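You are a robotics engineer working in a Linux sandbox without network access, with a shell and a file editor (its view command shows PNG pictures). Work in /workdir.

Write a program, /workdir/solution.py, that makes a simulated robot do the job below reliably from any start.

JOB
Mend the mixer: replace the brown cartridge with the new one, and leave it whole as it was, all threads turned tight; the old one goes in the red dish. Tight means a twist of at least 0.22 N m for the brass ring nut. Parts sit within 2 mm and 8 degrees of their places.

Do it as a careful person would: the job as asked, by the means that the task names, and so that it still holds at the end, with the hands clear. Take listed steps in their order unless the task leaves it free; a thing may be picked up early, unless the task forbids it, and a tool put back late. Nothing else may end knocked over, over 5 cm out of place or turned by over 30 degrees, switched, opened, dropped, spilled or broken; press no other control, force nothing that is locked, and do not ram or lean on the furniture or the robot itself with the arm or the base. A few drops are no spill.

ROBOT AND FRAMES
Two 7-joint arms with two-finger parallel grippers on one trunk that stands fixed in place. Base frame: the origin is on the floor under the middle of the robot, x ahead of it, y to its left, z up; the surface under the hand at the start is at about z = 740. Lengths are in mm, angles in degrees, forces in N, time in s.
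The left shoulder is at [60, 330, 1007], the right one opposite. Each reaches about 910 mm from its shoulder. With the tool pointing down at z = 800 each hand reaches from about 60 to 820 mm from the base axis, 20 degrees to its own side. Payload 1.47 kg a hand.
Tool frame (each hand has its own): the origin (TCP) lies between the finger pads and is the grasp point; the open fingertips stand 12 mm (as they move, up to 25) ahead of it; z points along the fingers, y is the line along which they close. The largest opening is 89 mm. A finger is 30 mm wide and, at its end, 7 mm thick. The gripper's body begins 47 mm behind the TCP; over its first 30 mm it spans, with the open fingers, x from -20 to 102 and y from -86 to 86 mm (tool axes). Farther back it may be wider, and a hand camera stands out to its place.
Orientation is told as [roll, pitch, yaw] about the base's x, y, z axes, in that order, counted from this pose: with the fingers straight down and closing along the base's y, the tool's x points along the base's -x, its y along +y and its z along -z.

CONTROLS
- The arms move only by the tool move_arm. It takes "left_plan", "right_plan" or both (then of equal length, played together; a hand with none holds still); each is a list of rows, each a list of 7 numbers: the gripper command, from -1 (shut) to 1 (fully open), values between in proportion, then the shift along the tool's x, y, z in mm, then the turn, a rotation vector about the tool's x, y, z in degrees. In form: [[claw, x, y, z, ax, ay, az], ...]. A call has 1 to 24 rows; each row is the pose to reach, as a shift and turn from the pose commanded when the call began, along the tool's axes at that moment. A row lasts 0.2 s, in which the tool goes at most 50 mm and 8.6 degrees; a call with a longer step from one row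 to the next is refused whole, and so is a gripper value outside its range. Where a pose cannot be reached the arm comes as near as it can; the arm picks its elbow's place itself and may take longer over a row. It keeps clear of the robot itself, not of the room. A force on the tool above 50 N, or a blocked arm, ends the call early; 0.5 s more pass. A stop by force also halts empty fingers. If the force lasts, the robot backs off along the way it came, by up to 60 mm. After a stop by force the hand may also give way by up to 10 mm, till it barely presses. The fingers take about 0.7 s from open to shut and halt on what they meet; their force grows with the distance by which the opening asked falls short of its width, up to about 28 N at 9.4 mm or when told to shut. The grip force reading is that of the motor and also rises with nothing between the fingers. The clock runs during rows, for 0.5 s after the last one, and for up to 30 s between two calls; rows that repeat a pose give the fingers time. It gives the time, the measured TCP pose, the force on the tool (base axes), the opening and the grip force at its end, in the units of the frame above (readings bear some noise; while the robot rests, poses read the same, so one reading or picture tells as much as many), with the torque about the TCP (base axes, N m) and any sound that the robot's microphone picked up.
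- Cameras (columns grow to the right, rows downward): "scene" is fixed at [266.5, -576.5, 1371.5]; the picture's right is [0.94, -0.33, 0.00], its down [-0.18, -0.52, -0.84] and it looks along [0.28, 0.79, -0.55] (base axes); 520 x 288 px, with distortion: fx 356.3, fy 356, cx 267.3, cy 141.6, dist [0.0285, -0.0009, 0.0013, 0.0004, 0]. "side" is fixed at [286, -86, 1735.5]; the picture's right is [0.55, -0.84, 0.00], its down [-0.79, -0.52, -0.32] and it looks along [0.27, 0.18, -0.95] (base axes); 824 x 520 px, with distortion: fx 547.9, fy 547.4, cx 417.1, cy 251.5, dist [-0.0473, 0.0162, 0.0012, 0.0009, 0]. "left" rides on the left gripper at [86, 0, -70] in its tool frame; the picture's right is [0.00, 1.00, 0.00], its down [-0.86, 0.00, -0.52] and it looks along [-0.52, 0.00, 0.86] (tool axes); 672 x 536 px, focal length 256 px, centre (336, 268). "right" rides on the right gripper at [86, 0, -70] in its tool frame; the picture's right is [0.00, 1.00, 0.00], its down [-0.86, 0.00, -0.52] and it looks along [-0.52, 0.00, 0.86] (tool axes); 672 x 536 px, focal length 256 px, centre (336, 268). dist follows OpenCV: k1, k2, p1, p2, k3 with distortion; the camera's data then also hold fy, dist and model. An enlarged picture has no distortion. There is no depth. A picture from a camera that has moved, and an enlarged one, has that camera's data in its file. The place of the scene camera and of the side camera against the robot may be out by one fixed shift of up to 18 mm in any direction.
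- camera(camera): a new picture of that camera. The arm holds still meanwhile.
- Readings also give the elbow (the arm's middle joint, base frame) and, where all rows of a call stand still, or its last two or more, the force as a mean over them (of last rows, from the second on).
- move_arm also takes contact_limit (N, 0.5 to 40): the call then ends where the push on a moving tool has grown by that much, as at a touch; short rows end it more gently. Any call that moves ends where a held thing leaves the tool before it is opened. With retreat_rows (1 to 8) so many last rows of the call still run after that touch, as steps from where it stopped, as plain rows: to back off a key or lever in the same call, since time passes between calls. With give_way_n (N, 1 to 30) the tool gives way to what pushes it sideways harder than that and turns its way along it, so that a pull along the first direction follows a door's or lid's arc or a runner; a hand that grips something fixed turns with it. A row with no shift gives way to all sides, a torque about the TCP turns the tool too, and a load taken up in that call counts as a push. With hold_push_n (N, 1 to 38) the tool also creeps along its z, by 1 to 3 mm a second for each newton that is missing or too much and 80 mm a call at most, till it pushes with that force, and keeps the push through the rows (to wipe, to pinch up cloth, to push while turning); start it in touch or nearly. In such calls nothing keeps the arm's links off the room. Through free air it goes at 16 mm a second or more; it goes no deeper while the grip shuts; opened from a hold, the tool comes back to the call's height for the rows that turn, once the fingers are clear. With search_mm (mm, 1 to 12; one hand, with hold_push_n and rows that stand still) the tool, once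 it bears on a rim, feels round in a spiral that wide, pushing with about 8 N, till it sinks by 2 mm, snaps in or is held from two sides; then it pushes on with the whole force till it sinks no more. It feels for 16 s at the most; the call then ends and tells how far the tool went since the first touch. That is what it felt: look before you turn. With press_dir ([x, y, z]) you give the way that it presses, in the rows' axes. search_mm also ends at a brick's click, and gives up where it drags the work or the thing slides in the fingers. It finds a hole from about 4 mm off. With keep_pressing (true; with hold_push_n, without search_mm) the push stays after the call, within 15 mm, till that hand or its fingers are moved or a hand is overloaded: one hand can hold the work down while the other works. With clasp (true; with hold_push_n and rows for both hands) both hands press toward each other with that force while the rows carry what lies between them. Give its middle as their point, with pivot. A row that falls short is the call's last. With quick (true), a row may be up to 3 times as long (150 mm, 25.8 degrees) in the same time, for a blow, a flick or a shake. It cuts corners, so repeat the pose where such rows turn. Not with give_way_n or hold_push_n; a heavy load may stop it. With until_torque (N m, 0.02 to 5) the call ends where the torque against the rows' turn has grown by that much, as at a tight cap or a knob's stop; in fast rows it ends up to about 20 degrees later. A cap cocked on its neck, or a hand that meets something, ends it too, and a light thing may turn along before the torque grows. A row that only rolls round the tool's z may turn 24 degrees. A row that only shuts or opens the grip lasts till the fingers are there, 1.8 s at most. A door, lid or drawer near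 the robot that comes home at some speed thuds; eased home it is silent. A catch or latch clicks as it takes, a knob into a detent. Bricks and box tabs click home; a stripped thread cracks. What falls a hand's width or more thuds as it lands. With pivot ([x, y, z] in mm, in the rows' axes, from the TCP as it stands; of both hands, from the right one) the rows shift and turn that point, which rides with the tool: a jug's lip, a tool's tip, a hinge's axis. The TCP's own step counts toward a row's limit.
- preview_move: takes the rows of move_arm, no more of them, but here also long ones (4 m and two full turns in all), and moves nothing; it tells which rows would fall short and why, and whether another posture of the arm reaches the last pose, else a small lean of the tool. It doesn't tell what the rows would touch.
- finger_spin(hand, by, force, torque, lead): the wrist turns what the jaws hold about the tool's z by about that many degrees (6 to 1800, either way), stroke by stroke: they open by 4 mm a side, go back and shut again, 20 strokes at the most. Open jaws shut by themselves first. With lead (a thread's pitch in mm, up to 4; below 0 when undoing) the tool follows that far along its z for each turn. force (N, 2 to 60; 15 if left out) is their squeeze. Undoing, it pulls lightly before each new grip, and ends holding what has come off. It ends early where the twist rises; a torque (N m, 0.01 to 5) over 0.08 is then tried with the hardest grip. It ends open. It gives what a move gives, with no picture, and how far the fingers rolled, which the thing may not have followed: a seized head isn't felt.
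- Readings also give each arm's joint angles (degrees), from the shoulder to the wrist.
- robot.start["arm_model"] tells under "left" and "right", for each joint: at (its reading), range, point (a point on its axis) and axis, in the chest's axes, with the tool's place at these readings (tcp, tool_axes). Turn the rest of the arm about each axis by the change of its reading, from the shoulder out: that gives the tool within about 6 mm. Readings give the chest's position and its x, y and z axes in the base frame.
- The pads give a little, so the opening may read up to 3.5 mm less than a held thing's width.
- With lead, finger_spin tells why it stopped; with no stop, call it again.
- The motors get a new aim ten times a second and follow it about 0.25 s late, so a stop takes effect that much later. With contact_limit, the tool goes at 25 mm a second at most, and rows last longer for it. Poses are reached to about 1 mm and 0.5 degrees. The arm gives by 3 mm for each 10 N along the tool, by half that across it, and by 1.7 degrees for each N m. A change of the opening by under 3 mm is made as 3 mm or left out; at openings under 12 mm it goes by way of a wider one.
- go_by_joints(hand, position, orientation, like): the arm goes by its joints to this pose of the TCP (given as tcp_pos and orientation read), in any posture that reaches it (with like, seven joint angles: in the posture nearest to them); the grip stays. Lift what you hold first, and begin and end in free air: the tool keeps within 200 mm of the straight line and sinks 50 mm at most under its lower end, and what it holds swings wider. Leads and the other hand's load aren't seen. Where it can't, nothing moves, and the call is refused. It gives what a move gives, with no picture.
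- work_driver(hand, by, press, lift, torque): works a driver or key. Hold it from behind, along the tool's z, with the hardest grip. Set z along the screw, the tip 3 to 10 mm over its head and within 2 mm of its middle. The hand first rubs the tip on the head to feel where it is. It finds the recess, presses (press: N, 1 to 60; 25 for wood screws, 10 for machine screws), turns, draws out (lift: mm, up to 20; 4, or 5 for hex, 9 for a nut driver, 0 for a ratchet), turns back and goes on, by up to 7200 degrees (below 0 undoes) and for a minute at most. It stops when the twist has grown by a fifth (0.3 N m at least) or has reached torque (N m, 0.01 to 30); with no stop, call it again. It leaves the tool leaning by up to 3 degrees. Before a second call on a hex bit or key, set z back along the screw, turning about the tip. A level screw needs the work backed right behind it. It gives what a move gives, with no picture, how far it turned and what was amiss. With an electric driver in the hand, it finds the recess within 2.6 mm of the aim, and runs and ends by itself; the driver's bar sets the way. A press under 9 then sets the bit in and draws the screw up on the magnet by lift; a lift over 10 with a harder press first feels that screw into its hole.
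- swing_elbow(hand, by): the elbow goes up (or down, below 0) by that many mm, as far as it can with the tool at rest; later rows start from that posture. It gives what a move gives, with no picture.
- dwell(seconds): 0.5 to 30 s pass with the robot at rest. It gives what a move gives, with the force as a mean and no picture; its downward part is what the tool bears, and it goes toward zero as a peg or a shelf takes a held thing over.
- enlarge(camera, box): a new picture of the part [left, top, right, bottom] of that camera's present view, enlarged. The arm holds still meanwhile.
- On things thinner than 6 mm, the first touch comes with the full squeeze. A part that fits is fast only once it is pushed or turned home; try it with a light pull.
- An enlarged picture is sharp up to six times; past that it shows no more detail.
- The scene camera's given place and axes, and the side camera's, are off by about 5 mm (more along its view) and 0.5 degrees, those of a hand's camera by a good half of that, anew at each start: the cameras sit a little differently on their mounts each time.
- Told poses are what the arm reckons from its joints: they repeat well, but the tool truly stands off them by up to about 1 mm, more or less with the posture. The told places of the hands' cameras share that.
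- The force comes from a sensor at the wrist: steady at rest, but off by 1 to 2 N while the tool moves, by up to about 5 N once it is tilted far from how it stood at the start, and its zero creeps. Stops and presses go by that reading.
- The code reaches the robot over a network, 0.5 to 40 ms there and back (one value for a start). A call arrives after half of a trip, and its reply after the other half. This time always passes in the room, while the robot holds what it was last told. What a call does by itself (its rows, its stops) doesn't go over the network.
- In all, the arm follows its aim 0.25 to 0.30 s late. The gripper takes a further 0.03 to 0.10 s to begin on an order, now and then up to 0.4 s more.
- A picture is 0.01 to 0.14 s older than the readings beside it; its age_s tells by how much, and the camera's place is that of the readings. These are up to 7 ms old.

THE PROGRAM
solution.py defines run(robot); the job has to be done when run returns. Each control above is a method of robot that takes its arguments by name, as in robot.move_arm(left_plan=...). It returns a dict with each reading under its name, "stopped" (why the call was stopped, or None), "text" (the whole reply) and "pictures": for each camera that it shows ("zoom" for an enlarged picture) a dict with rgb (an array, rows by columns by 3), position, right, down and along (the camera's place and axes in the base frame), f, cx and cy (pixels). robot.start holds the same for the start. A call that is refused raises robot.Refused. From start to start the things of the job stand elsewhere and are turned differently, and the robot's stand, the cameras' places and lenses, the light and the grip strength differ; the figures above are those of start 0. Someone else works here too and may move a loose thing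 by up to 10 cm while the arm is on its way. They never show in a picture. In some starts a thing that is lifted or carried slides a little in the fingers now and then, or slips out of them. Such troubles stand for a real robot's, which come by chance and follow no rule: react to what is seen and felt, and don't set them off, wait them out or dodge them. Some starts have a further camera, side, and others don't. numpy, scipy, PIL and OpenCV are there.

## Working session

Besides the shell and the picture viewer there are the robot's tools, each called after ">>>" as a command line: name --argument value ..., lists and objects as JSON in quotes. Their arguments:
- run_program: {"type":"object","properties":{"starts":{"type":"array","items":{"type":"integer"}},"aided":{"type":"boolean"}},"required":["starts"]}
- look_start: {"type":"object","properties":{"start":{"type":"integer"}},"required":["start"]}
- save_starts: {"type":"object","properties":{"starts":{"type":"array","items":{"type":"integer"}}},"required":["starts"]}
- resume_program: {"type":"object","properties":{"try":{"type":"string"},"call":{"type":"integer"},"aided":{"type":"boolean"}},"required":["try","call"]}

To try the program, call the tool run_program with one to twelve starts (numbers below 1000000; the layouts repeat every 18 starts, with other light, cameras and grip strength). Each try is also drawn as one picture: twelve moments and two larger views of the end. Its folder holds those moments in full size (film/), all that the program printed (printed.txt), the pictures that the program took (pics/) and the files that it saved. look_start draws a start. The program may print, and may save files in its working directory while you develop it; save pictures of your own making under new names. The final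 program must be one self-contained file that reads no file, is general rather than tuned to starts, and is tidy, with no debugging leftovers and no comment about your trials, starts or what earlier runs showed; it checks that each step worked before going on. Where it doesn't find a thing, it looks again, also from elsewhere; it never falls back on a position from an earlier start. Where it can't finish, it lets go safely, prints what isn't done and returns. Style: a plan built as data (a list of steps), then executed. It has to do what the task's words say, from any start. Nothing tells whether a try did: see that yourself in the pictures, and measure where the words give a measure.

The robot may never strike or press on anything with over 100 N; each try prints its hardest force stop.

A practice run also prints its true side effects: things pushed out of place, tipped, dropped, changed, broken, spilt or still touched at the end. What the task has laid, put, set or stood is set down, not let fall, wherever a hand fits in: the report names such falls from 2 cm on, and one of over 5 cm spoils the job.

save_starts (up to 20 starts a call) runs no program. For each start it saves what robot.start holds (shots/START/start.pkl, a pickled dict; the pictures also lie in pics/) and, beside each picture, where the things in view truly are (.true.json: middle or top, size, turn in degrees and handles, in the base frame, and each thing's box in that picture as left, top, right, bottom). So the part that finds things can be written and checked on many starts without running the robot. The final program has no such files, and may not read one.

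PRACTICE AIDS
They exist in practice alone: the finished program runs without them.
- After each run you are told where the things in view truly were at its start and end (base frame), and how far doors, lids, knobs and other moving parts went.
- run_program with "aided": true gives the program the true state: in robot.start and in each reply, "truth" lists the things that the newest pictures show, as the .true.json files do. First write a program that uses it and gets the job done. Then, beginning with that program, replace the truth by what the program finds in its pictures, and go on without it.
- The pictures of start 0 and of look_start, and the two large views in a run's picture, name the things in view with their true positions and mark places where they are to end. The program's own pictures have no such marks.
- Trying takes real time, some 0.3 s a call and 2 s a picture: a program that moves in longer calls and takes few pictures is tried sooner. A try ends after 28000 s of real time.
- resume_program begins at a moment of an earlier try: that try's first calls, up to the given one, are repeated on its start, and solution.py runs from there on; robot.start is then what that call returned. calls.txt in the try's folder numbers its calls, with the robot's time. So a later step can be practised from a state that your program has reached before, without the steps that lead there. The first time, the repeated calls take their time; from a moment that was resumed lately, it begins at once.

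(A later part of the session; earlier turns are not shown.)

View /workdir/v/m.png

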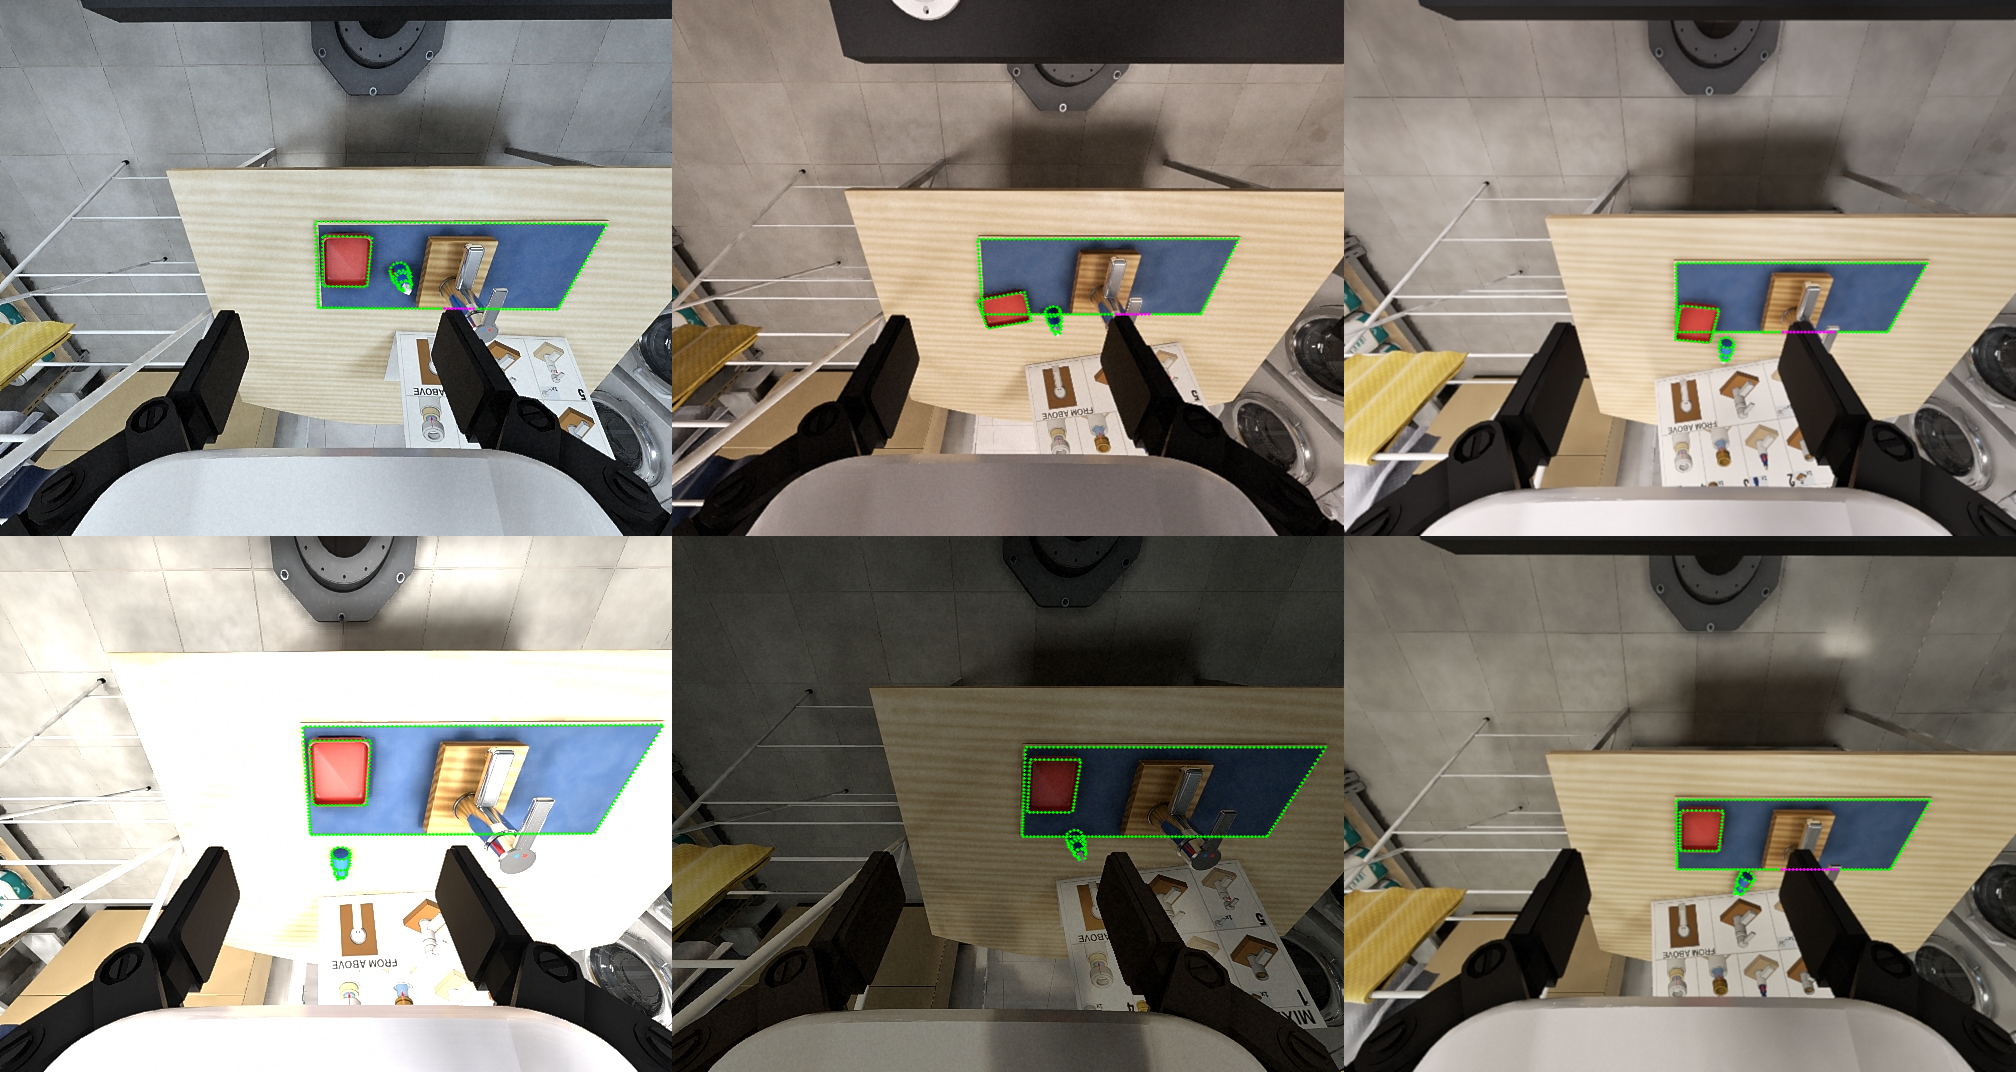

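```bash
cd /workdir; ls; cat src/a_head.py src/b_shapes.py
```

```text
ax.pkl
base.py
cal010.pkl
common.py
devlog.py
lib.py
mont.py
mounts.pkl
pics
runs
shots
showlog.py
solution.py
src
start0
t1.py
t10.py
t11.py
t2.py
t3.py
t4.py
t5.py
t6.py
t7.py
t8.py
t9.py
t_cal.py
v
"""Mend the mixer tap: take it apart, swap the cartridge and build it up again.

The hand cameras find every part by matching a small edge model of it, on the table as well
as between the fingers.  The job is the list of steps in PLAN, at the end of this file.
Lengths are in mm, angles in degrees, forces in N; a pose is a 4 x 4 matrix.
"""
import itertools
import math
from dataclasses import dataclass

import cv2
import numpy as np
from scipy.optimize import least_squares
from scipy.spatial.transform import Rotation

TABLE = 740.0
BOARD = TABLE + 9
DISH_FLOOR = BOARD + 4
BLOCK_TOP = BOARD + 26
RIM = BOARD + 108
THREAD_PITCH = 1.5
MAX_OPENING = 89.0


class Trouble(Exception):
    """A step cannot be finished."""


# ---------------------------------------------------------------- geometry

def pose(at=(0, 0, 0), yaw=0.0, pitch=0.0, roll=0.0):
    result = np.eye(4)
    result[:3, :3] = Rotation.from_euler('xyz', [roll, pitch, yaw], degrees=True).as_matrix()
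    result[:3, 3] = at
    return result


def tool_pose(at, yaw=0.0, pitch=0.0, roll=0.0):
    """The pose of a hand; with all angles zero its fingers point straight down."""
    return pose(at, yaw, pitch, roll) @ np.diag([-1.0, 1.0, -1.0, 1.0])


def tool_angles(tool):
    """Yaw, pitch and roll of a hand."""
    upright = tool[:3, :3] @ np.diag([-1.0, 1.0, -1.0])
    return Rotation.from_matrix(upright).as_euler('xyz', degrees=True)[::-1]


def moved(frame, shift=(0, 0, 0), turn=(0, 0, 0)):
    """The frame shifted, and turned about its own origin, along the outer axes."""
    result = frame.copy()
    result[:3, :3] = Rotation.from_rotvec(turn, degrees=True).as_matrix() @ frame[:3, :3]
    result[:3, 3] += shift
    return result


def apply(frame, points):
    return np.asarray(points, float) @ frame[:3, :3].T + frame[:3, 3]


def inverse(frame):
    return np.linalg.inv(frame)


def place_of(frame):
    return frame[:3, 3].copy()


def heading(frame):
    return math.degrees(math.atan2(frame[1, 0], frame[0, 0]))


def tilt(frame):
    return math.degrees(math.acos(np.clip(frame[2, 2], -1, 1)))


def lies(frame):
    return tilt(frame) > 45


def axis_heading(frame):
    """The way that a lying part's top points."""
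    return math.degrees(math.atan2(frame[1, 2], frame[0, 2]))


def raised(frame, height):
    result = frame.copy()
    result[..., 2, 3] += height
    return result


def turn_between(one, other):
    """The rotation vector that turns one frame into the other, along the outer axes."""
    return Rotation.from_matrix(other[:3, :3] @ one[:3, :3].T).as_rotvec(degrees=True)


def differ(one, other, shift, turn):
    return (np.linalg.norm(place_of(other) - place_of(one)) > shift
            or np.linalg.norm(turn_between(one, other)) > turn)


def straight(start, goal, step=40.0, turn=8.0):
    """Poses from start to goal, at most step and turn apart."""
    shift, rotation = place_of(goal) - place_of(start), turn_between(start, goal)
    count = math.ceil(max(np.linalg.norm(shift) / step, np.linalg.norm(rotation) / turn, 1))
    return [moved(start, shift * k / count, rotation * k / count) for k in range(1, count + 1)]


def apart(one, other):
    """Level distance between the origins of two frames."""
    return float(np.linalg.norm(one[:2, 3] - other[:2, 3]))


def wrap(angle, period=360.0):
    return (angle + period / 2) % period - period / 2


def span(half, step):
    return np.arange(-round(half / step), round(half / step) + 1) * step


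def grid(*axes):
    return np.stack(np.meshgrid(*axes, indexing='ij'), -1).reshape(-1, len(axes)).astype(float)


def level(angle, radius=1.0):
    angle = np.radians(angle)
    return np.stack([np.cos(angle), np.sin(angle), 0 * angle], -1) * radius


# ---------------------------------------------------------------- models of the things
# A model's origin is the middle of its foot; x points along its handle, key or spout.

def ring(radius, z, corners=48, at=(0, 0)):
    return polygon(level(np.arange(corners) * 360 / corners, radius) + [*at, z])


def polygon(points):
    return list(zip(points, np.roll(points, -1, axis=0)))


def rectangle(x0, x1, half_width, z):
    return polygon([(x0, -half_width, z), (x1, -half_width, z), (x1, half_width, z), (x0, half_width, z)])


def mirrored(start, end):
    return [(start, end), (np.multiply(start, (1, -1, 1)), np.multiply(end, (1, -1, 1)))]


@dataclass
class Shape:
    """Edges to look for, and the solids that may hide them."""
    edges: list
    walls: list = ()      # (radius, z0, z1): round walls, seen by their outline
    tubes: list = ()      # (inner radius, outer radius, z0, z1)
    boxes: list = ()      # (lowest corner, highest corner)

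    def outline(self, eye, spacing):
        """Points on the edges that show from eye, and the edges' directions there."""
        segments = list(self.edges)
        bearing = math.degrees(math.atan2(eye[1], eye[0]))
        for radius, z0, z1 in self.walls:
            graze = math.degrees(math.acos(min(1.0, radius / math.hypot(*eye[:2]))))
            for foot in level(bearing + np.array([-graze, graze]), radius):
                segments.append((foot + (0, 0, z0), foot + (0, 0, z1)))
        start, end = np.array(segments, float).transpose(1, 0, 2)
        length = np.linalg.norm(end - start, axis=1)
        marks = np.arange(spacing / 2, length.sum(), spacing)
        index = np.searchsorted(np.cumsum(length), marks)
        along = (end - start)[index] / length[index, None]
        points = end[index] - along * (np.cumsum(length)[index] - marks)[:, None]
        shown = self.shows(points, eye)
        return points[shown], along[shown]

    def shows(self, points, eye):
        ray = (eye - points) / np.linalg.norm(eye - points, axis=1, keepdims=True)
        probe = points[:, None] + ray[:, None] * np.geomspace(1, 90, 40)[:, None]
        radius, z = np.hypot(probe[..., 0], probe[..., 1]), probe[..., 2]
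        hidden = np.zeros(z.shape, bool)
        for inner, outer, z0, z1 in self.tubes:
            hidden |= (radius >= inner) & (radius < outer - 0.3) & (z > z0) & (z < z1 - 0.2)
        for low, high in self.boxes:
            hidden |= ((probe > np.add(low, 0.2)) & (probe < np.subtract(high, 0.2))).all(-1)
        return ~hidden.any(1)


def cartridge(edges, walls=(), boxes=()):
    rings = ring(17.5, 0.5) + ring(17.5, 28.9) + ring(12, 30) + ring(12, 54.9) + ring(11.1, 56)
    return Shape(rings + edges, [(17.5, 1, 29), (12, 30, 55), *walls], [(0, 17.5, 0, 29.3), (0, 12, 0, 55.3)],
                 [((-5, -5, 55), (5, 5, 74)), *boxes])


DOTS = np.array([(10, -5, 26.2), (10, 5, 26.2)])      # the lever's red dot and its blue dot
KEY_SPOTS = np.array([(17.8, -2, 30), (17.8, 2, 30), (19, 0, 8), (19, 0, 16), (19, 0, 24)])
SHOULDER_SPOTS = level(np.arange(0, 360, 45), 14.5) + (0, 0, 30)
STEM_EDGES = (rectangle(-5, 5, 5, 56) + rectangle(-3.9, 3.9, 3.9, 76)
              + [((x, y, 56), (x, y, 72)) for x in (-5, 5) for y in (-5, 5)])
KEY_EDGES = mirrored((19, 4, 1), (19, 4, 29)) + [((16.2, -4, 30), (16.2, 4, 30))]

DOT_RINGS = Shape(ring(2.8, DOTS[0, 2], 12, DOTS[0, :2]) + ring(2.8, DOTS[1, 2], 12, DOTS[1, :2]))
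HUB = Shape(ring(20.5, 26) + ring(22.5, 24), tubes=[(0, 22.5, 0, 24), (0, 20.5, 0, 26)])
LEVER = Shape(HUB.edges + DOT_RINGS.edges + mirrored((24, 10, 22.8), (82, 10, 22.8)),
              tubes=HUB.tubes, boxes=[((18, -8, 15), (84, 8, 25))])
DOME = Shape(ring(13.4, 20) + ring(22, 19.7) + ring(24.5, 16), tubes=[(14, 24.5, 0, 16), (14, 22, 0, 19.7)])
NUT = Shape(ring(12.7, 22.3, 12) + ring(19.9, 22.6, 12) + ring(20.2, 7.6),
            tubes=[(13.4, 19.2, 8, 22), (13.4, 20.2, 0, 7.6)])
ROUND_NUT = Shape(ring(12.4, 22.3) + ring(19.5, 22.6))
CARTRIDGE = cartridge(STEM_EDGES + KEY_EDGES, boxes=[((16, -4, 0), (19, 4, 30))])
ROUND_CARTRIDGE = cartridge([], walls=[(5.8, 57, 75)])
STEM = Shape(STEM_EDGES, boxes=CARTRIDGE.boxes)
MOUTH = Shape(ring(20.6, -0.4) + ring(24.5, -0.5))
SEATED_CARTRIDGE = Shape(ring(12, 54.9) + ring(11.1, 56) + STEM_EDGES + ring(20.6, 37.6) + ring(24.5, 37.5),
                         [(12, 38, 55)], CARTRIDGE.tubes, CARTRIDGE.boxes)
BLOCK = Shape(rectangle(-60, 100, 60, -82.6), tubes=[(0, 26, -80, 20)], boxes=[((0, -14, -60), (115, 14, -15))])
DISH = Shape(rectangle(-54, 54, 44, 21))
BOARD_TOP = Shape(rectangle(-100, 100, 265, 0))


@dataclass
class Kind:
    """What is known of a kind of part."""
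    shape: Shape
    rough: Shape          # the same from all sides, for the first search
    bulk: list            # (x0, x1, radius, z0, z1): the room that it takes
    period: float         # the turn after which it looks alike; 0 if it is round
    spins: range          # turns of the hand about it at which the jaws can take it
    width: float          # the opening that the jaws read when they hold it
    tips: float           # the fingertips' height over its foot when it is held
    seat: float           # its foot's height over the tap's rim when it is home,
    rest: float           # when it has been put on but not yet made fast,
    gate: float           # just before it enters the close fit,
    clear: float          # and when it is lifted clear of the tap
    pull: float           # the force that may be used to lift it off

    @property
    def height(self):
        return max(block[4] for block in self.bulk)


LEVER_KIND = Kind(LEVER, HUB, [(0, 0, 22.5, 0, 26), (25, 75, 11, 14, 26)], 360, range(-30, 31, 15),
                  width=44.8, tips=4.5, seat=21, rest=22, gate=36, clear=44, pull=16)
DOME_KIND = Kind(DOME, DOME, [(0, 0, 24.5, 0, 20)], 0, range(-180, 180, 15),
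                 width=47.2, tips=5, seat=0, rest=1, gate=19, clear=44, pull=16)
NUT_KIND = Kind(NUT, ROUND_NUT, [(0, 0, 20.5, 0, 23)], 30, range(-180, 180, 30),
                width=38.6, tips=7, seat=-8, rest=-3.5, gate=21, clear=44, pull=7)
CARTRIDGE_KIND = Kind(CARTRIDGE, ROUND_CARTRIDGE, [(0, 0, 19, 0, 30), (0, 0, 12, 30, 76)], 360, range(-180, 180, 15),
                      width=24, tips=41, seat=-38, rest=-38, gate=-6, clear=7, pull=9)
LYING_AXIS = 17.5


@dataclass
class Part:
    name: str
    kind: Kind
    blue: bool = False
    pose: np.ndarray = None
    fast: bool = False
```

```bash
cd /workdir; cat src/c_vision.py src/d_find.py
```

```text
# ---------------------------------------------------------------- seeing

CAMERA_MOUNT = pose((86, 0, -70), pitch=-31.16) @ pose(yaw=90)


def hand_boxes(opening):
    """The fingers, their links and the palm as boxes in the tool frame."""
    half = opening / 2
    boxes = [((-25, -90, -90), (28, 90, -45))]
    for side in (-1, 1):
        for depth, z0, z1 in ((14, -25, fingertip(opening) + 1), (45, -50, -8)):
            y0, y1 = sorted((side * half, side * (half + depth)))
            boxes.append(((-16, y0, z0), (16, y1, z1)))
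    return boxes


def fingertip(opening):
    """How far the fingertips stand ahead of the TCP."""
    return float(np.interp(opening, [24, 40, 56, 70, 89], [25.4, 24.4, 22.2, 18.9, 12.6]))


class View:
    """A hand camera's picture with the camera's pose."""

    def __init__(self, picture, tool, mount, opening):
        self.rgb = np.asarray(picture['rgb'], np.float32)
        self.focal = picture['f']
        self.centre = np.array([picture['cx'], picture['cy']])
        self.size = np.array(self.rgb.shape[1::-1])
        self.tool, self.mount, self.opening = tool, mount, opening
        self.fields = {}

    @property
    def camera(self):
        return self.tool @ self.mount

    def project(self, points):
        local = apply(inverse(self.camera), points)
        return self.centre + self.focal * local[..., :2] / np.maximum(local[..., 2:], 1.0)

    def on_plane(self, pixels, z):
        rays = np.insert((np.asarray(pixels) - self.centre) / self.focal, 2, 1, axis=-1) @ self.camera[:3, :3].T
        eye = place_of(self.camera)
        return eye + rays * ((z - eye[2]) / np.minimum(rays[..., 2:], -1e-3))

    def scale(self, point):
        """Pixels for each mm at this point."""
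        return self.focal / max(30.0, apply(inverse(self.camera), point)[2])

    def shows(self, points):
        """Whether the points are in the picture and not behind the hand."""
        pixels = self.project(points)
        free = ((pixels > 1) & (pixels < self.size - 2)).all(-1)
        eye = place_of(self.mount)
        ray = apply(inverse(self.tool), points) - eye + 1e-9
        for corners in hand_boxes(self.opening):
            low, high = ((np.array(corner) - eye) / ray for corner in corners)
            free &= np.minimum(low, high).max(-1) > np.minimum(np.maximum(low, high).min(-1), 1)
        return free

    def sample(self, pixels, image=None):
        count = pixels.size // 2
        sheet = np.zeros((count // 1000 + 1, 1000, 2), np.float32)
        sheet.reshape(-1, 2)[:count] = pixels.reshape(-1, 2)
        values = cv2.remap(self.rgb if image is None else image, sheet, None, cv2.INTER_LINEAR)
        return values.reshape(sheet.size // 2, -1)[:count].reshape(pixels.shape[:-1] + (-1,))

    def colours(self, points):
        return self.sample(self.project(points))

    def edge_field(self, blur):
        """Edge direction at each pixel as (cos, sin) of its double angle, short where it is weak."""
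        blur = round(max(blur, 0.7), 1)
        if blur not in self.fields:
            image = cv2.GaussianBlur(np.log(self.rgb + 25), (0, 0), blur)
            gx, gy = (cv2.Sobel(image, -1, *order, scale=blur / 8) for order in ((1, 0), (0, 1)))
            xx, yy, xy = (gx * gx).sum(2), (gy * gy).sum(2), (gx * gy).sum(2)
            self.fields[blur] = np.dstack([xx - yy, 2 * xy]) / (xx + yy + 0.04 ** 2)[..., None]
        return self.fields[blur]

    def edge_points(self, shape, frame, spacing):
        """A shape's visible edge points in the room, with the edges' normals in the picture."""
        points, along = shape.outline(apply(inverse(frame), place_of(self.camera)), spacing)
        points, ahead = apply(frame, points), apply(frame, points + 0.1 * along)
        tangent = self.project(ahead) - self.project(points)
        normal = tangent[:, ::-1] * (1, -1) / (np.linalg.norm(tangent, axis=1, keepdims=True) + 1e-9)
        return points, normal

    def scores(self, shape, frame, shifts, step):
        """How well the shape's edges are met (1 at best) for each shift of its frame."""
        scale = self.scale(place_of(frame))
        points, normal = self.edge_points(shape, frame, max(1.5, 2 / scale, step))
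        shown = self.shows(points) | (np.abs(shifts).max() > 15)
        count = max(shown.sum(), 0.7 * len(shown), 1)
        if not shown.any():
            return np.zeros(len(shifts))
        points, (nx, ny) = points[shown], normal[shown].T
        found = self.sample(self.project(points + shifts[:, None]), self.edge_field(0.6 * step * scale))
        return (found[..., 0] @ (nx * nx - ny * ny) + found[..., 1] @ (2 * nx * ny)) / count

    def score(self, shape, frame):
        return float(self.scores(shape, frame, np.zeros((1, 3)), 0.6)[0])

    def scan(self, shape, frames, shifts, step):
        """The best shift of each frame, as (score, frame), best first."""
        found = []
        for frame in frames:
            scores = self.scores(shape, frame, shifts, step)
            found.append((float(scores.max()), moved(frame, shifts[scores.argmax()])))
        return sorted(found, key=lambda hit: -hit[0])

    def refine(self, shape, frame, slack, axes=np.eye(3), reaches=(2, 1.4, 1, 0.7, 0.5, 0.5)):
        """Pull the shape onto the picture's edges; slack holds three shifts and three turns along axes."""
        image = np.log(self.rgb + 25)
        scale = self.scale(place_of(frame))
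        change = np.zeros(6)

        def changed(by):
            return moved(frame, axes @ by[:3], axes @ by[3:])

        for reach in reaches:
            now = changed(change)
            points, normal = self.edge_points(shape, now, max(0.7, 1.5 / scale))
            shown = self.shows(points)
            if shown.sum() < 12:
                break
            points, normal = points[shown], normal[shown]
            pixels = self.project(points)
            reach = max(reach * scale, 1.5)
            offsets = np.linspace(-1.5, 1.5, 25) * reach
            soft = cv2.GaussianBlur(image, (0, 0), max(0.6, reach / 5))
            profile = self.sample(pixels[:, None] + normal[:, None] * offsets[:, None], soft)
            slope = np.linalg.norm(np.gradient(profile, axis=1), axis=2)
            peak = (slope >= np.roll(slope, 1, 1)) & (slope >= np.roll(slope, -1, 1))
            peak[:, [0, -1]] = False
            merit = peak * np.sqrt(slope) * np.exp(-0.5 * (offsets / reach) ** 2)
            best, rows = merit.argmax(1).clip(1, 23), np.arange(len(points))
            before, top, after = (slope[rows, best + k] for k in (-1, 0, 1))
            fraction = (0.5 * (after - before) / np.maximum(2 * top - before - after, 1e-9)).clip(-0.5, 0.5)
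            miss = (offsets[best] + fraction * reach / 8) / scale
            weight = peak.any(1) * top ** 2 / (top ** 2 + 0.015 ** 2)
            local = apply(inverse(now), points)
            jacobian = np.stack([((self.project(apply(changed(change + 0.01 * unit), local)) - pixels)
                                  * normal).sum(1) / 0.01 / scale for unit in np.eye(6)], 1)
            stiffness, step = np.diag(np.asarray(slack, float) ** -2), np.zeros(6)
            for _ in range(5):
                trust = weight / (1 + ((miss - jacobian @ step) / (0.35 * reach / scale)) ** 2) / 0.7 ** 2
                step = np.linalg.solve(jacobian.T * trust @ jacobian + stiffness,
                                       jacobian.T * trust @ miss - stiffness @ change)
            change = change + step
        return changed(change)


# ---------------------------------------------------------------- finding things in a view
# Each finder gives a score and a pose.

SURE = 0.55


def redness(rgb):
    return (rgb[..., 0] - np.maximum(rgb[..., 1], rgb[..., 2])) / (rgb.sum(-1) + 40)


def blueness(rgb):
    return (rgb[..., 1] + rgb[..., 2] - 2 * rgb[..., 0]) / (rgb.sum(-1) + 40)


def best(hits):
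    return max(hits, key=lambda hit: hit[0], default=(0.0, None))


def flat_shifts(half, step):
    return grid(span(half, step), span(half, step), [0])


def patches(view, mask, z, least):
    """Level frames on the mask's patches of at least that area, long side along x, largest first."""
    mask = cv2.morphologyEx(mask.astype(np.uint8), cv2.MORPH_OPEN, np.ones((3, 3), np.uint8))
    found = []
    for outline in cv2.findContours(mask, cv2.RETR_EXTERNAL, cv2.CHAIN_APPROX_NONE)[0]:
        points = view.on_plane(outline[:, 0], z)[:, :2].astype(np.float32)
        middle, (length, width), angle = cv2.minAreaRect(points)
        if least < cv2.contourArea(points) and max(length, width) < 700 and np.abs(points).max() < 1300:
            found.append((cv2.contourArea(points), pose((*middle, z), angle + 90 * (width > length))))
    return [frame for _, frame in sorted(found, key=lambda patch: -patch[0])]


def find_flat(view, shape, guess, reach, turn):
    """A large level thing within reach and turn of the guess."""
    frame = guess
    for half, step, sweep, twist in ((reach, 4, turn, 3), (4, 1, 3, 1)):
        frames = [frame @ pose(yaw=yaw) for yaw in span(sweep, twist)]
        frame = view.scan(shape, frames, flat_shifts(half, step), step)[0][1]
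    frame = view.refine(shape, frame, (5, 5, 0.01, 0.01, 0.01, 5))
    return float(view.scores(shape, frame, np.zeros((1, 3)), 1.5)[0]), frame


def find_board(view):
    rgb = cv2.GaussianBlur(view.rgb, (0, 0), 1.5)
    hits = []
    for patch in patches(view, (blueness(rgb) > 0.12) & (rgb[..., 2] > rgb[..., 0] * 1.25), BOARD, 12000)[:3]:
        facing = wrap(heading(patch) + 90, 180) + 180
        hits.append(find_flat(view, BOARD_TOP, pose(place_of(patch), facing), 180, 9))
    return best(hits)


def find_dish(view):
    hits = []
    for patch in patches(view, redness(cv2.GaussianBlur(view.rgb, (0, 0), 1.5)) > 0.17, BOARD + 15, 700)[:3]:
        for z in (BOARD, TABLE):
            score, frame = find_flat(view, DISH, pose((*place_of(patch)[:2], z), heading(patch)), 48, 90)
            inside = apply(frame, grid([-40, 0, 40], [-32, 32], [12]))
            if np.median(redness(view.colours(inside))) > 0.06:
                hits.append((score - 0.05 * (z == TABLE), frame))
    return best(hits)


def has_its_colours(view, part, frame):
    if part.kind is LEVER_KIND:
        red, blue = blueness(view.colours(apply(frame, DOTS)))
        return blue - red > 0.08
    if part.kind is CARTRIDGE_KIND:
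        return (np.median(blueness(view.colours(apply(frame, SHOULDER_SPOTS)))) > 0.2) == part.blue
    return True


def turned_to_key(view, frame):
    """Of a cartridge's four turns with the same square stem, the one that has the red key at x."""
    def evidence(turned):
        spots = apply(turned, KEY_SPOTS)
        shown = view.shows(spots) & CARTRIDGE.shows(KEY_SPOTS, apply(inverse(turned), place_of(view.camera)))
        if not shown.any():
            return 0.06
        return np.percentile(redness(view.colours(spots[shown])), 75) - max(body, 0) + 0.04 * (shown.sum() < 3)

    body = np.median(redness(view.colours(apply(frame, SHOULDER_SPOTS))))
    return max((frame @ pose(yaw=yaw) for yaw in (0, 90, 180, 270)), key=evidence)


def find_part(view, part, guess, rise=0.0):
    """A part that stands or lies close to the guess; with rise, its height may be that much off too."""
    kind = part.kind
    heights = span(rise, 1.5)
    slack = (5, 5, 0.2 + rise, 0.1, 0.1, 5 if lies(guess) else 0.001)
    frames = [guess]
    if lies(guess):
        middle = apply(guess, (0, 0, 30))
        frames = [moved(guess, turn=(0, 0, yaw)) for yaw in span(15, 3)]
        frames = [moved(frame, middle - apply(frame, (0, 0, 30))) for frame in frames]
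    shifts = grid(span(9, 1), span(9, 1), heights)
    frame = view.refine(kind.rough, view.scan(kind.rough, frames, shifts, 1)[0][1], slack)
    if kind.period:
        period, shape = (90, STEM) if kind is CARTRIDGE_KIND else (kind.period, kind.shape)
        frames = [frame @ pose(yaw=yaw) for yaw in span(period / 2, 3)]
        frame = view.scan(shape, frames, flat_shifts(2, 0.7), 0.7)[0][1]
        if kind is CARTRIDGE_KIND:
            frame = turned_to_key(view, frame)
        frame = view.refine(kind.shape, frame, slack[:5] + (5,))
    return view.score(kind.shape, frame) * has_its_colours(view, part, frame), frame


def find_seated(view, shape, guess, period, rise=0.0):
    """A shape on the tap's axis."""
    frames = [guess @ pose(yaw=yaw) for yaw in span(min(period / 2, 15), 3)]
    shifts = grid(span(7, 1), span(7, 1), span(rise, 1))
    fits = [view.refine(shape, frame, (5, 5, 0.1 + rise, 0.05, 0.05, 5 if period else 0.001))
            for _, frame in view.scan(shape, frames, shifts, 1)[:2]]
    return best((view.score(shape, fit), fit) for fit in fits)


def find_in_hand(view, kind, expected):
    """A held part, given where it would be had it not slid."""
    axes = view.tool[:3, :3]
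    middle = (0, 0, kind.height * 0.75)
    for swing, spin, slide in ((12, 12, 8), (28, 42, 14)):
        frames = [moved(expected @ pose(yaw=yaw), turn=axes[:, 1] * pitch)
                  for yaw in span(min(spin, kind.period / 2), 6) for pitch in span(swing, 4)]
        frames = [moved(frame, apply(expected, middle) - apply(frame, middle)) for frame in frames]
        shifts = grid(span(slide, 1), span(1, 1), span(slide, 1)) @ axes.T
        fits = [view.refine(kind.shape, frame, (5, 1, 5, 1, 5, 5 if kind.period else 0.001), axes)
                for _, frame in view.scan(kind.shape, frames, shifts, 1)[:4]]
        score, frame = best((view.score(kind.shape, fit), fit) for fit in fits)
        if score > SURE:
            break
    return score, frame


def candidates(view, part, around, reach, floor):
    """Likely poses of a part within reach of a place; floor tells what is under a point."""
    stances = [pose(yaw=heading(around))]
    if part.kind is CARTRIDGE_KIND:
        stances += [pose((0, 0, LYING_AXIS), yaw, 90) for yaw in range(0, 360, 15)]
    hits = []
    for cell in flat_shifts(reach, 60) + place_of(around) * (1, 1, 0):
        shifts = flat_shifts(30, 2)
        floors = np.stack([floor(cell + shifts + margin) for margin in level(np.arange(0, 360, 90), 7)])
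        for z, stance in itertools.product(np.unique(floors), stances):
            frame, open_ = moved(stance, cell + (0, 0, z)), (floors == z).any(0)
            if part.kind is CARTRIDGE_KIND:
                tint = blueness(view.colours(apply(frame, SHOULDER_SPOTS[::2]) + shifts[:, None]))
                open_ &= (tint > 0.3 if part.blue else tint < -0.1).sum(1) >= 2
            if open_.any():
                hits += view.scan(part.kind.rough, [frame], shifts[open_], 2)
    chosen = []
    for score, frame in sorted(hits, key=lambda hit: -hit[0]):
        if score > 0.3 and len(chosen) < 4 and all(differ(frame, other, 8, 20) for other in chosen):
            chosen.append(frame)
    return chosen
```

```bash
cd /workdir; cat lib.py common.py devlog.py showlog.py mont.py t_cal.py
```

```text
import glob as _g
for _f in sorted(_g.glob('/workdir/src/[a-h]_*.py')): exec(compile(open(_f).read(),_f,'exec'))
import pickle,json,sys
from mont import mont
import common
np.set_printoptions(precision=2,suppress=True,linewidth=200)
CAL=pickle.load(open('/workdir/cal010.pkl','rb'))
def view_of(s,mount,side='left'):
    p=common.load_pic(s['file']);l=s['last'];o=l[side+'_orientation']
    return View(p,tool_pose(l[side+'_tcp_pos'],o[2],o[1],o[0]),mount,l[side+'_width'])
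_M={}
def mount010(st):
    if st not in _M:
        import t_cal
        S=[s for s in common.shots(f'010_start{st}') if s['tag']=='cal']
        c=np.array(common.truth(st)['chrome dome cover']['centre']);D=[t_cal.dots(common.load_pic(s['file']),c)[0] for s in S]
        V=[view_of(s,CAMERA_MOUNT) for s in S]
        def res(x):
            r=[]
            for v,d in zip(V,D):
                v.mount=moved(CAMERA_MOUNT,x[:3],x[3:6]);r+=list((v.project(x[6:].reshape(2,3))-np.array(d)).ravel()/v.focal*130)
            return np.r_[np.array(r)/0.2,x[:3]/2.5,x[3:6]/.3,(x[8]-904.2)/.05,(x[11]-904.2)/.05]
        x=least_squares(res,np.r_[np.zeros(6),c[0]-10,c[1]+6,904,c[0]-10,c[1]-6,904]).x
        _M[st]=moved(CAMERA_MOUNT,x[:3],x[3:6])
    return _M[st]
try: _M.update(pickle.load(open('/workdir/mounts.pkl','rb')))
except Exception: pass
def draw(v,items,scale=1):
    im=np.ascontiguousarray(v.rgb[:,:,::-1].astype(np.uint8))
    if scale!=1: im=cv2.resize(im,None,fx=scale,fy=scale,interpolation=cv2.INTER_CUBIC if scale>1 else cv2.INTER_AREA)
    for shape,frame in items:
        if frame is None: continue
        P,n=v.edge_points(shape,frame,max(.7,4/scale/v.scale(place_of(frame))));sh=v.shows(P)
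        for (x,y),k in zip((v.project(P)+.5)*scale-.5,sh):
            if abs(x)<5000 and abs(y)<5000: cv2.circle(im,(int(x*16),int(y*16)),14,(0,255,0) if k else (255,0,255),-1,cv2.LINE_AA,4)
    return im
NAMES={'chrome mixer lever':('LEVER',13),'chrome dome cover':('DOME',10),'brass ring nut':('NUT',11.5),'brown cartridge':('CARTRIDGE',38),'new cartridge':('CARTRIDGE',38)}
def truth_frame(t):
    n=t['name'];yaw=t['yaw']-90;c=np.array(t['centre'],float)
    if 'lever' in n: c=c-level(yaw,31.2)
    c[2]=t['foot_top_z'][0]
    return pose(c,yaw)
KINDS={'chrome mixer lever':LEVER_KIND,'chrome dome cover':DOME_KIND,'brass ring nut':NUT_KIND,'brown cartridge':CARTRIDGE_KIND,'new cartridge':CARTRIDGE_KIND}
import pickle,json,glob,numpy as np,cv2
from base import *
def load_pic(png):
    d=json.load(open(png[:-4]+'.json'))
    d={k:(np.array(v,float) if isinstance(v,list) else v) for k,v in d.items()}
    d['rgb']=cv2.imread(png)[:,:,::-1].copy()
    return d
def start(i): return pickle.load(open(f'shots/{i}/start.pkl','rb'))
def truth(i):
    T={}
    for f in glob.glob(f'shots/{i}/pics/*.true.json'):
        for t in json.load(open(f))['things']:
            if 'centre' in t or t['name'] not in T: T[t['name']]=t
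    return T

def shots(run):
    """yield (tag, picture, reply) for every picture in a run"""
    L=pickle.load(open(f'runs/{run}/log.pkl','rb'))
    files={}
    for f in sorted(glob.glob(f'runs/{run}/pics/*.json')):
        if f.endswith('.true.json'): continue
        d=json.load(open(f)); files.setdefault((f.split('_')[-1][:-5],tuple(d['position']),d['f'],d['cx'],d['cy'],d['age_s']),f[:-5]+'.png')
    out=[];last=None
    for i,(n,kw,r) in enumerate(L):
        if 'left_tcp_pos' in r: last=r
        for c,p in r['pictures'].items():
            k=(c,tuple(np.round(p['position'],4).tolist()),p['f'],p['cx'],p['cy'],p['age_s'])
            if k in files: out.append(dict(i=i,cam=c,tag=kw.get('tag',''),file=files[k],rep=r,last=last))
    return out
def tmap(rep): return {t['name']:t for t in rep.get('truth',[]) if 'centre' in t}

import pickle as _pickle
class _Spy:
    def __init__(s, robot):
        s._r = robot; s.start = robot.start; s.Refused = robot.Refused; s.log = [('start', {}, s._strip(robot.start))]
    def _strip(s, rep):
        o = dict(rep)
        o['pictures'] = {c: {k: v for k, v in p.items() if k != 'rgb'} for c, p in rep.get('pictures', {}).items()}
        return o
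    def __getattr__(s, name):
        fn = getattr(s._r, name)
        def call(**kw):
            rep = fn(**kw)
            s.log.append((name, kw, s._strip(rep)))
            return rep
        return call
_run = run
def run(robot):
    spy = _Spy(robot)
    try:
        _run(spy)
    finally:
        _pickle.dump(spy.log, open('log.pkl', 'wb'))
import pickle,sys,numpy as np
def show(run,a=0,b=10**9,things=()):
    L=pickle.load(open(f'runs/{run}/log.pkl','rb'))
    for i,(n,kw,r) in enumerate(L):
        if not a<=i<=b: continue
        h='right' if 'right_plan' in kw or kw.get('hand')=='right' else 'left'
        if n in('camera','enlarge'):
            print(i,n,kw.get('tag',''),[(t['name'][-9:],t['centre'],t['yaw'],t['tilt']) for t in r.get('truth',[]) if 'centre' in t and any(k in t['name'] for k in things)]);continue
        if h+'_tcp_pos' not in r: print(i,n);continue
        ex={k:v for k,v in kw.items() if 'plan' not in k}
        pl=kw.get(h+'_plan')
        print(i,h[0],r['t'],len(pl) if pl else n,np.round(pl[-1],1).tolist() if pl and '-v' in sys.argv else '',ex or '',r[h+'_tcp_pos'],r[h+'_orientation'],'F',r[h+'_ft_force'],'Tz',r[h+'_ft_torque'][2],'w',r[h+'_width'],(r['stopped'] or '')[-70:-50] and 'STOP '+r['stopped'].split('): ')[-1][:28],r.get('heard',''))
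if __name__=='__main__':
    show(sys.argv[1],int(sys.argv[2]),int(sys.argv[3]),[s for s in sys.argv[4:] if s!='-v'])
import sys,cv2,numpy as np
def mont(ims,cols,out,labels=None):
    h=max(i.shape[0] for i in ims);w=max(i.shape[1] for i in ims)
    rows=(len(ims)+cols-1)//cols
    M=np.zeros((rows*h,cols*w,3),np.uint8)
    for k,i in enumerate(ims):
        i=np.ascontiguousarray(i).copy()
        if i.ndim==2: i=cv2.cvtColor(i,cv2.COLOR_GRAY2BGR)
        if labels: cv2.putText(i,str(labels[k]),(4,16),0,0.55,(0,255,255),2)
        r,c=divmod(k,cols);M[r*h:r*h+i.shape[0],c*w:c*w+i.shape[1]]=i
    cv2.imwrite(out,M)
if __name__=='__main__':
    out,cols,sc=sys.argv[1],int(sys.argv[2]),float(sys.argv[3])
    fs=sys.argv[4:]
    ims=[cv2.resize(cv2.imread(f),None,fx=sc,fy=sc,interpolation=cv2.INTER_AREA if sc<1 else cv2.INTER_CUBIC) for f in fs]
    mont(ims,cols,out,[f.split('/')[-3][-10:]+'/'+f.split('/')[-1][:-4] if f.count('/')>1 else f for f in fs])
from common import *
from scipy.optimize import least_squares
def dots(pic,c):
    step=.2;g=np.arange(-30,30,step)
    X,Y=np.meshgrid(g+c[0],g+c[1])
    uv=project(pic,np.stack([X,Y,X*0+904],-1)).astype(np.float32)
    im=cv2.remap(pic['rgb'],uv[...,0],uv[...,1],1).astype(np.float32)
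    ch=cv2.GaussianBlur((im[...,0]-im[...,2])/(im.sum(2)+60),(0,0),1)
    sm=cv2.GaussianBlur(ch,(0,0),.7/step)
    def sh(a,dx,dy): return np.roll(a,(-round(dy/step),-round(dx/step)),(0,1))
    ring=np.array([sh(sm,4.6*math.cos(a),4.6*math.sin(a)) for a in np.arange(8)*math.pi/4])
    red=sm-ring.max(0);blue=ring.min(0)-sm
    best=max(((np.minimum(sh(red,-6*math.sin(a),6*math.cos(a)),sh(blue,6*math.sin(a),-6*math.cos(a))),a) for a in np.radians(np.arange(0,360,10))),key=lambda t:t[0].max())
    r,a=best;j,i=np.unravel_index(r.argmax(),r.shape)
    out=[]
    for s in (1,-1):
        P=[X[j,i]-s*6*math.sin(a),Y[j,i]+s*6*math.cos(a)]
        for it in range(3):
            d=np.hypot(X-P[0],Y-P[1])
            lo=np.median(ch[(d>3.7)&(d<4.7)]);hi=np.median(ch[d<2])
            w=np.clip((ch-lo)/(hi-lo)*3-1,0,1)*(d<4.2)
            P=[(X*w).sum()/w.sum(),(Y*w).sum()/w.sum(),904]
        out.append(project(pic,P))
    return out,r.max(),math.sqrt(w.sum()/math.pi)*step
def corr(pic,d):
    M=np.array([pic['right'],pic['down'],pic['along']])
    q=dict(pic);q['position']=pic['position']+M.T@d[:3]
    M2=Rot.from_rotvec(d[3:6],degrees=True).as_matrix()@M
    q['right'],q['down'],q['along']=M2
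    return q
a=math.radians(31.16)
N=np.array([[0,1,0],[-math.cos(a),0,-math.sin(a)],[-math.sin(a),0,math.cos(a)]])
def fromtcp(p,s,rot=True):
    o=s['last']['left_orientation'];R=ori(o[2],o[1],o[0]);q=dict(p)
    if not rot: R=np.array([p['right'],p['down'],p['along']]).T@N
    q['position']=s['last']['left_tcp_pos']+R@[86,0,-70];q['right'],q['down'],q['along']=N@R.T
    return q
if __name__=='__main__':
  np.set_printoptions(precision=2,suppress=True,linewidth=200)
  CAL={}
  for st in (1,4,5,8,9,12,13,17):
    S=[s for s in shots(f'010_start{st}') if s['tag'] in('cal',)]
    pics0=[load_pic(s['file']) for s in S];c=np.array(truth(st)['chrome dome cover']['centre']);D=[dots(p,c) for p in pics0]
    print(st,np.array([d[1] for d in D]),np.array([d[2] for d in D]));D=[d[0] for d in D]
    shift=np.mean([p['position']-fromtcp(p,s,False)['position'] for p,s in zip(pics0,S)],0)
    for mode in('tcp','tcp+camrot','told'):
        pics=[dict(p,position=p['position']-shift) for p in pics0] if mode=='told' else [fromtcp(p,s,mode=='tcp') for p,s in zip(pics0,S)]
        def res(x):
            r=[]
            for p,d in zip(pics,D):
                r+=list((project(corr(p,x[:6]),x[6:].reshape(2,3))-np.array(d)).ravel()/p['f']*130)
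            return np.r_[np.array(r)/0.2,x[:3]/2,x[3:6]/.3,(x[8]-904.2)/.05,(x[11]-904.2)/.05]
        x=least_squares(res,np.r_[np.zeros(6),c[0]-10,c[1]+6,904,c[0]-10,c[1]-6,904]).x
        r=res(x)[:-8]*.2
        P=x[6:].reshape(2,3)
        print('   ',mode,'d',x[:6],'mid',P.mean(0)-[c[0],c[1],0],'sep',P[0]-P[1],'rms %.2f'%r.std(),'shift',shift)
    CAL[st]=(x,shift)
  pickle.dump(CAL,open('cal010.pkl','wb'))
```

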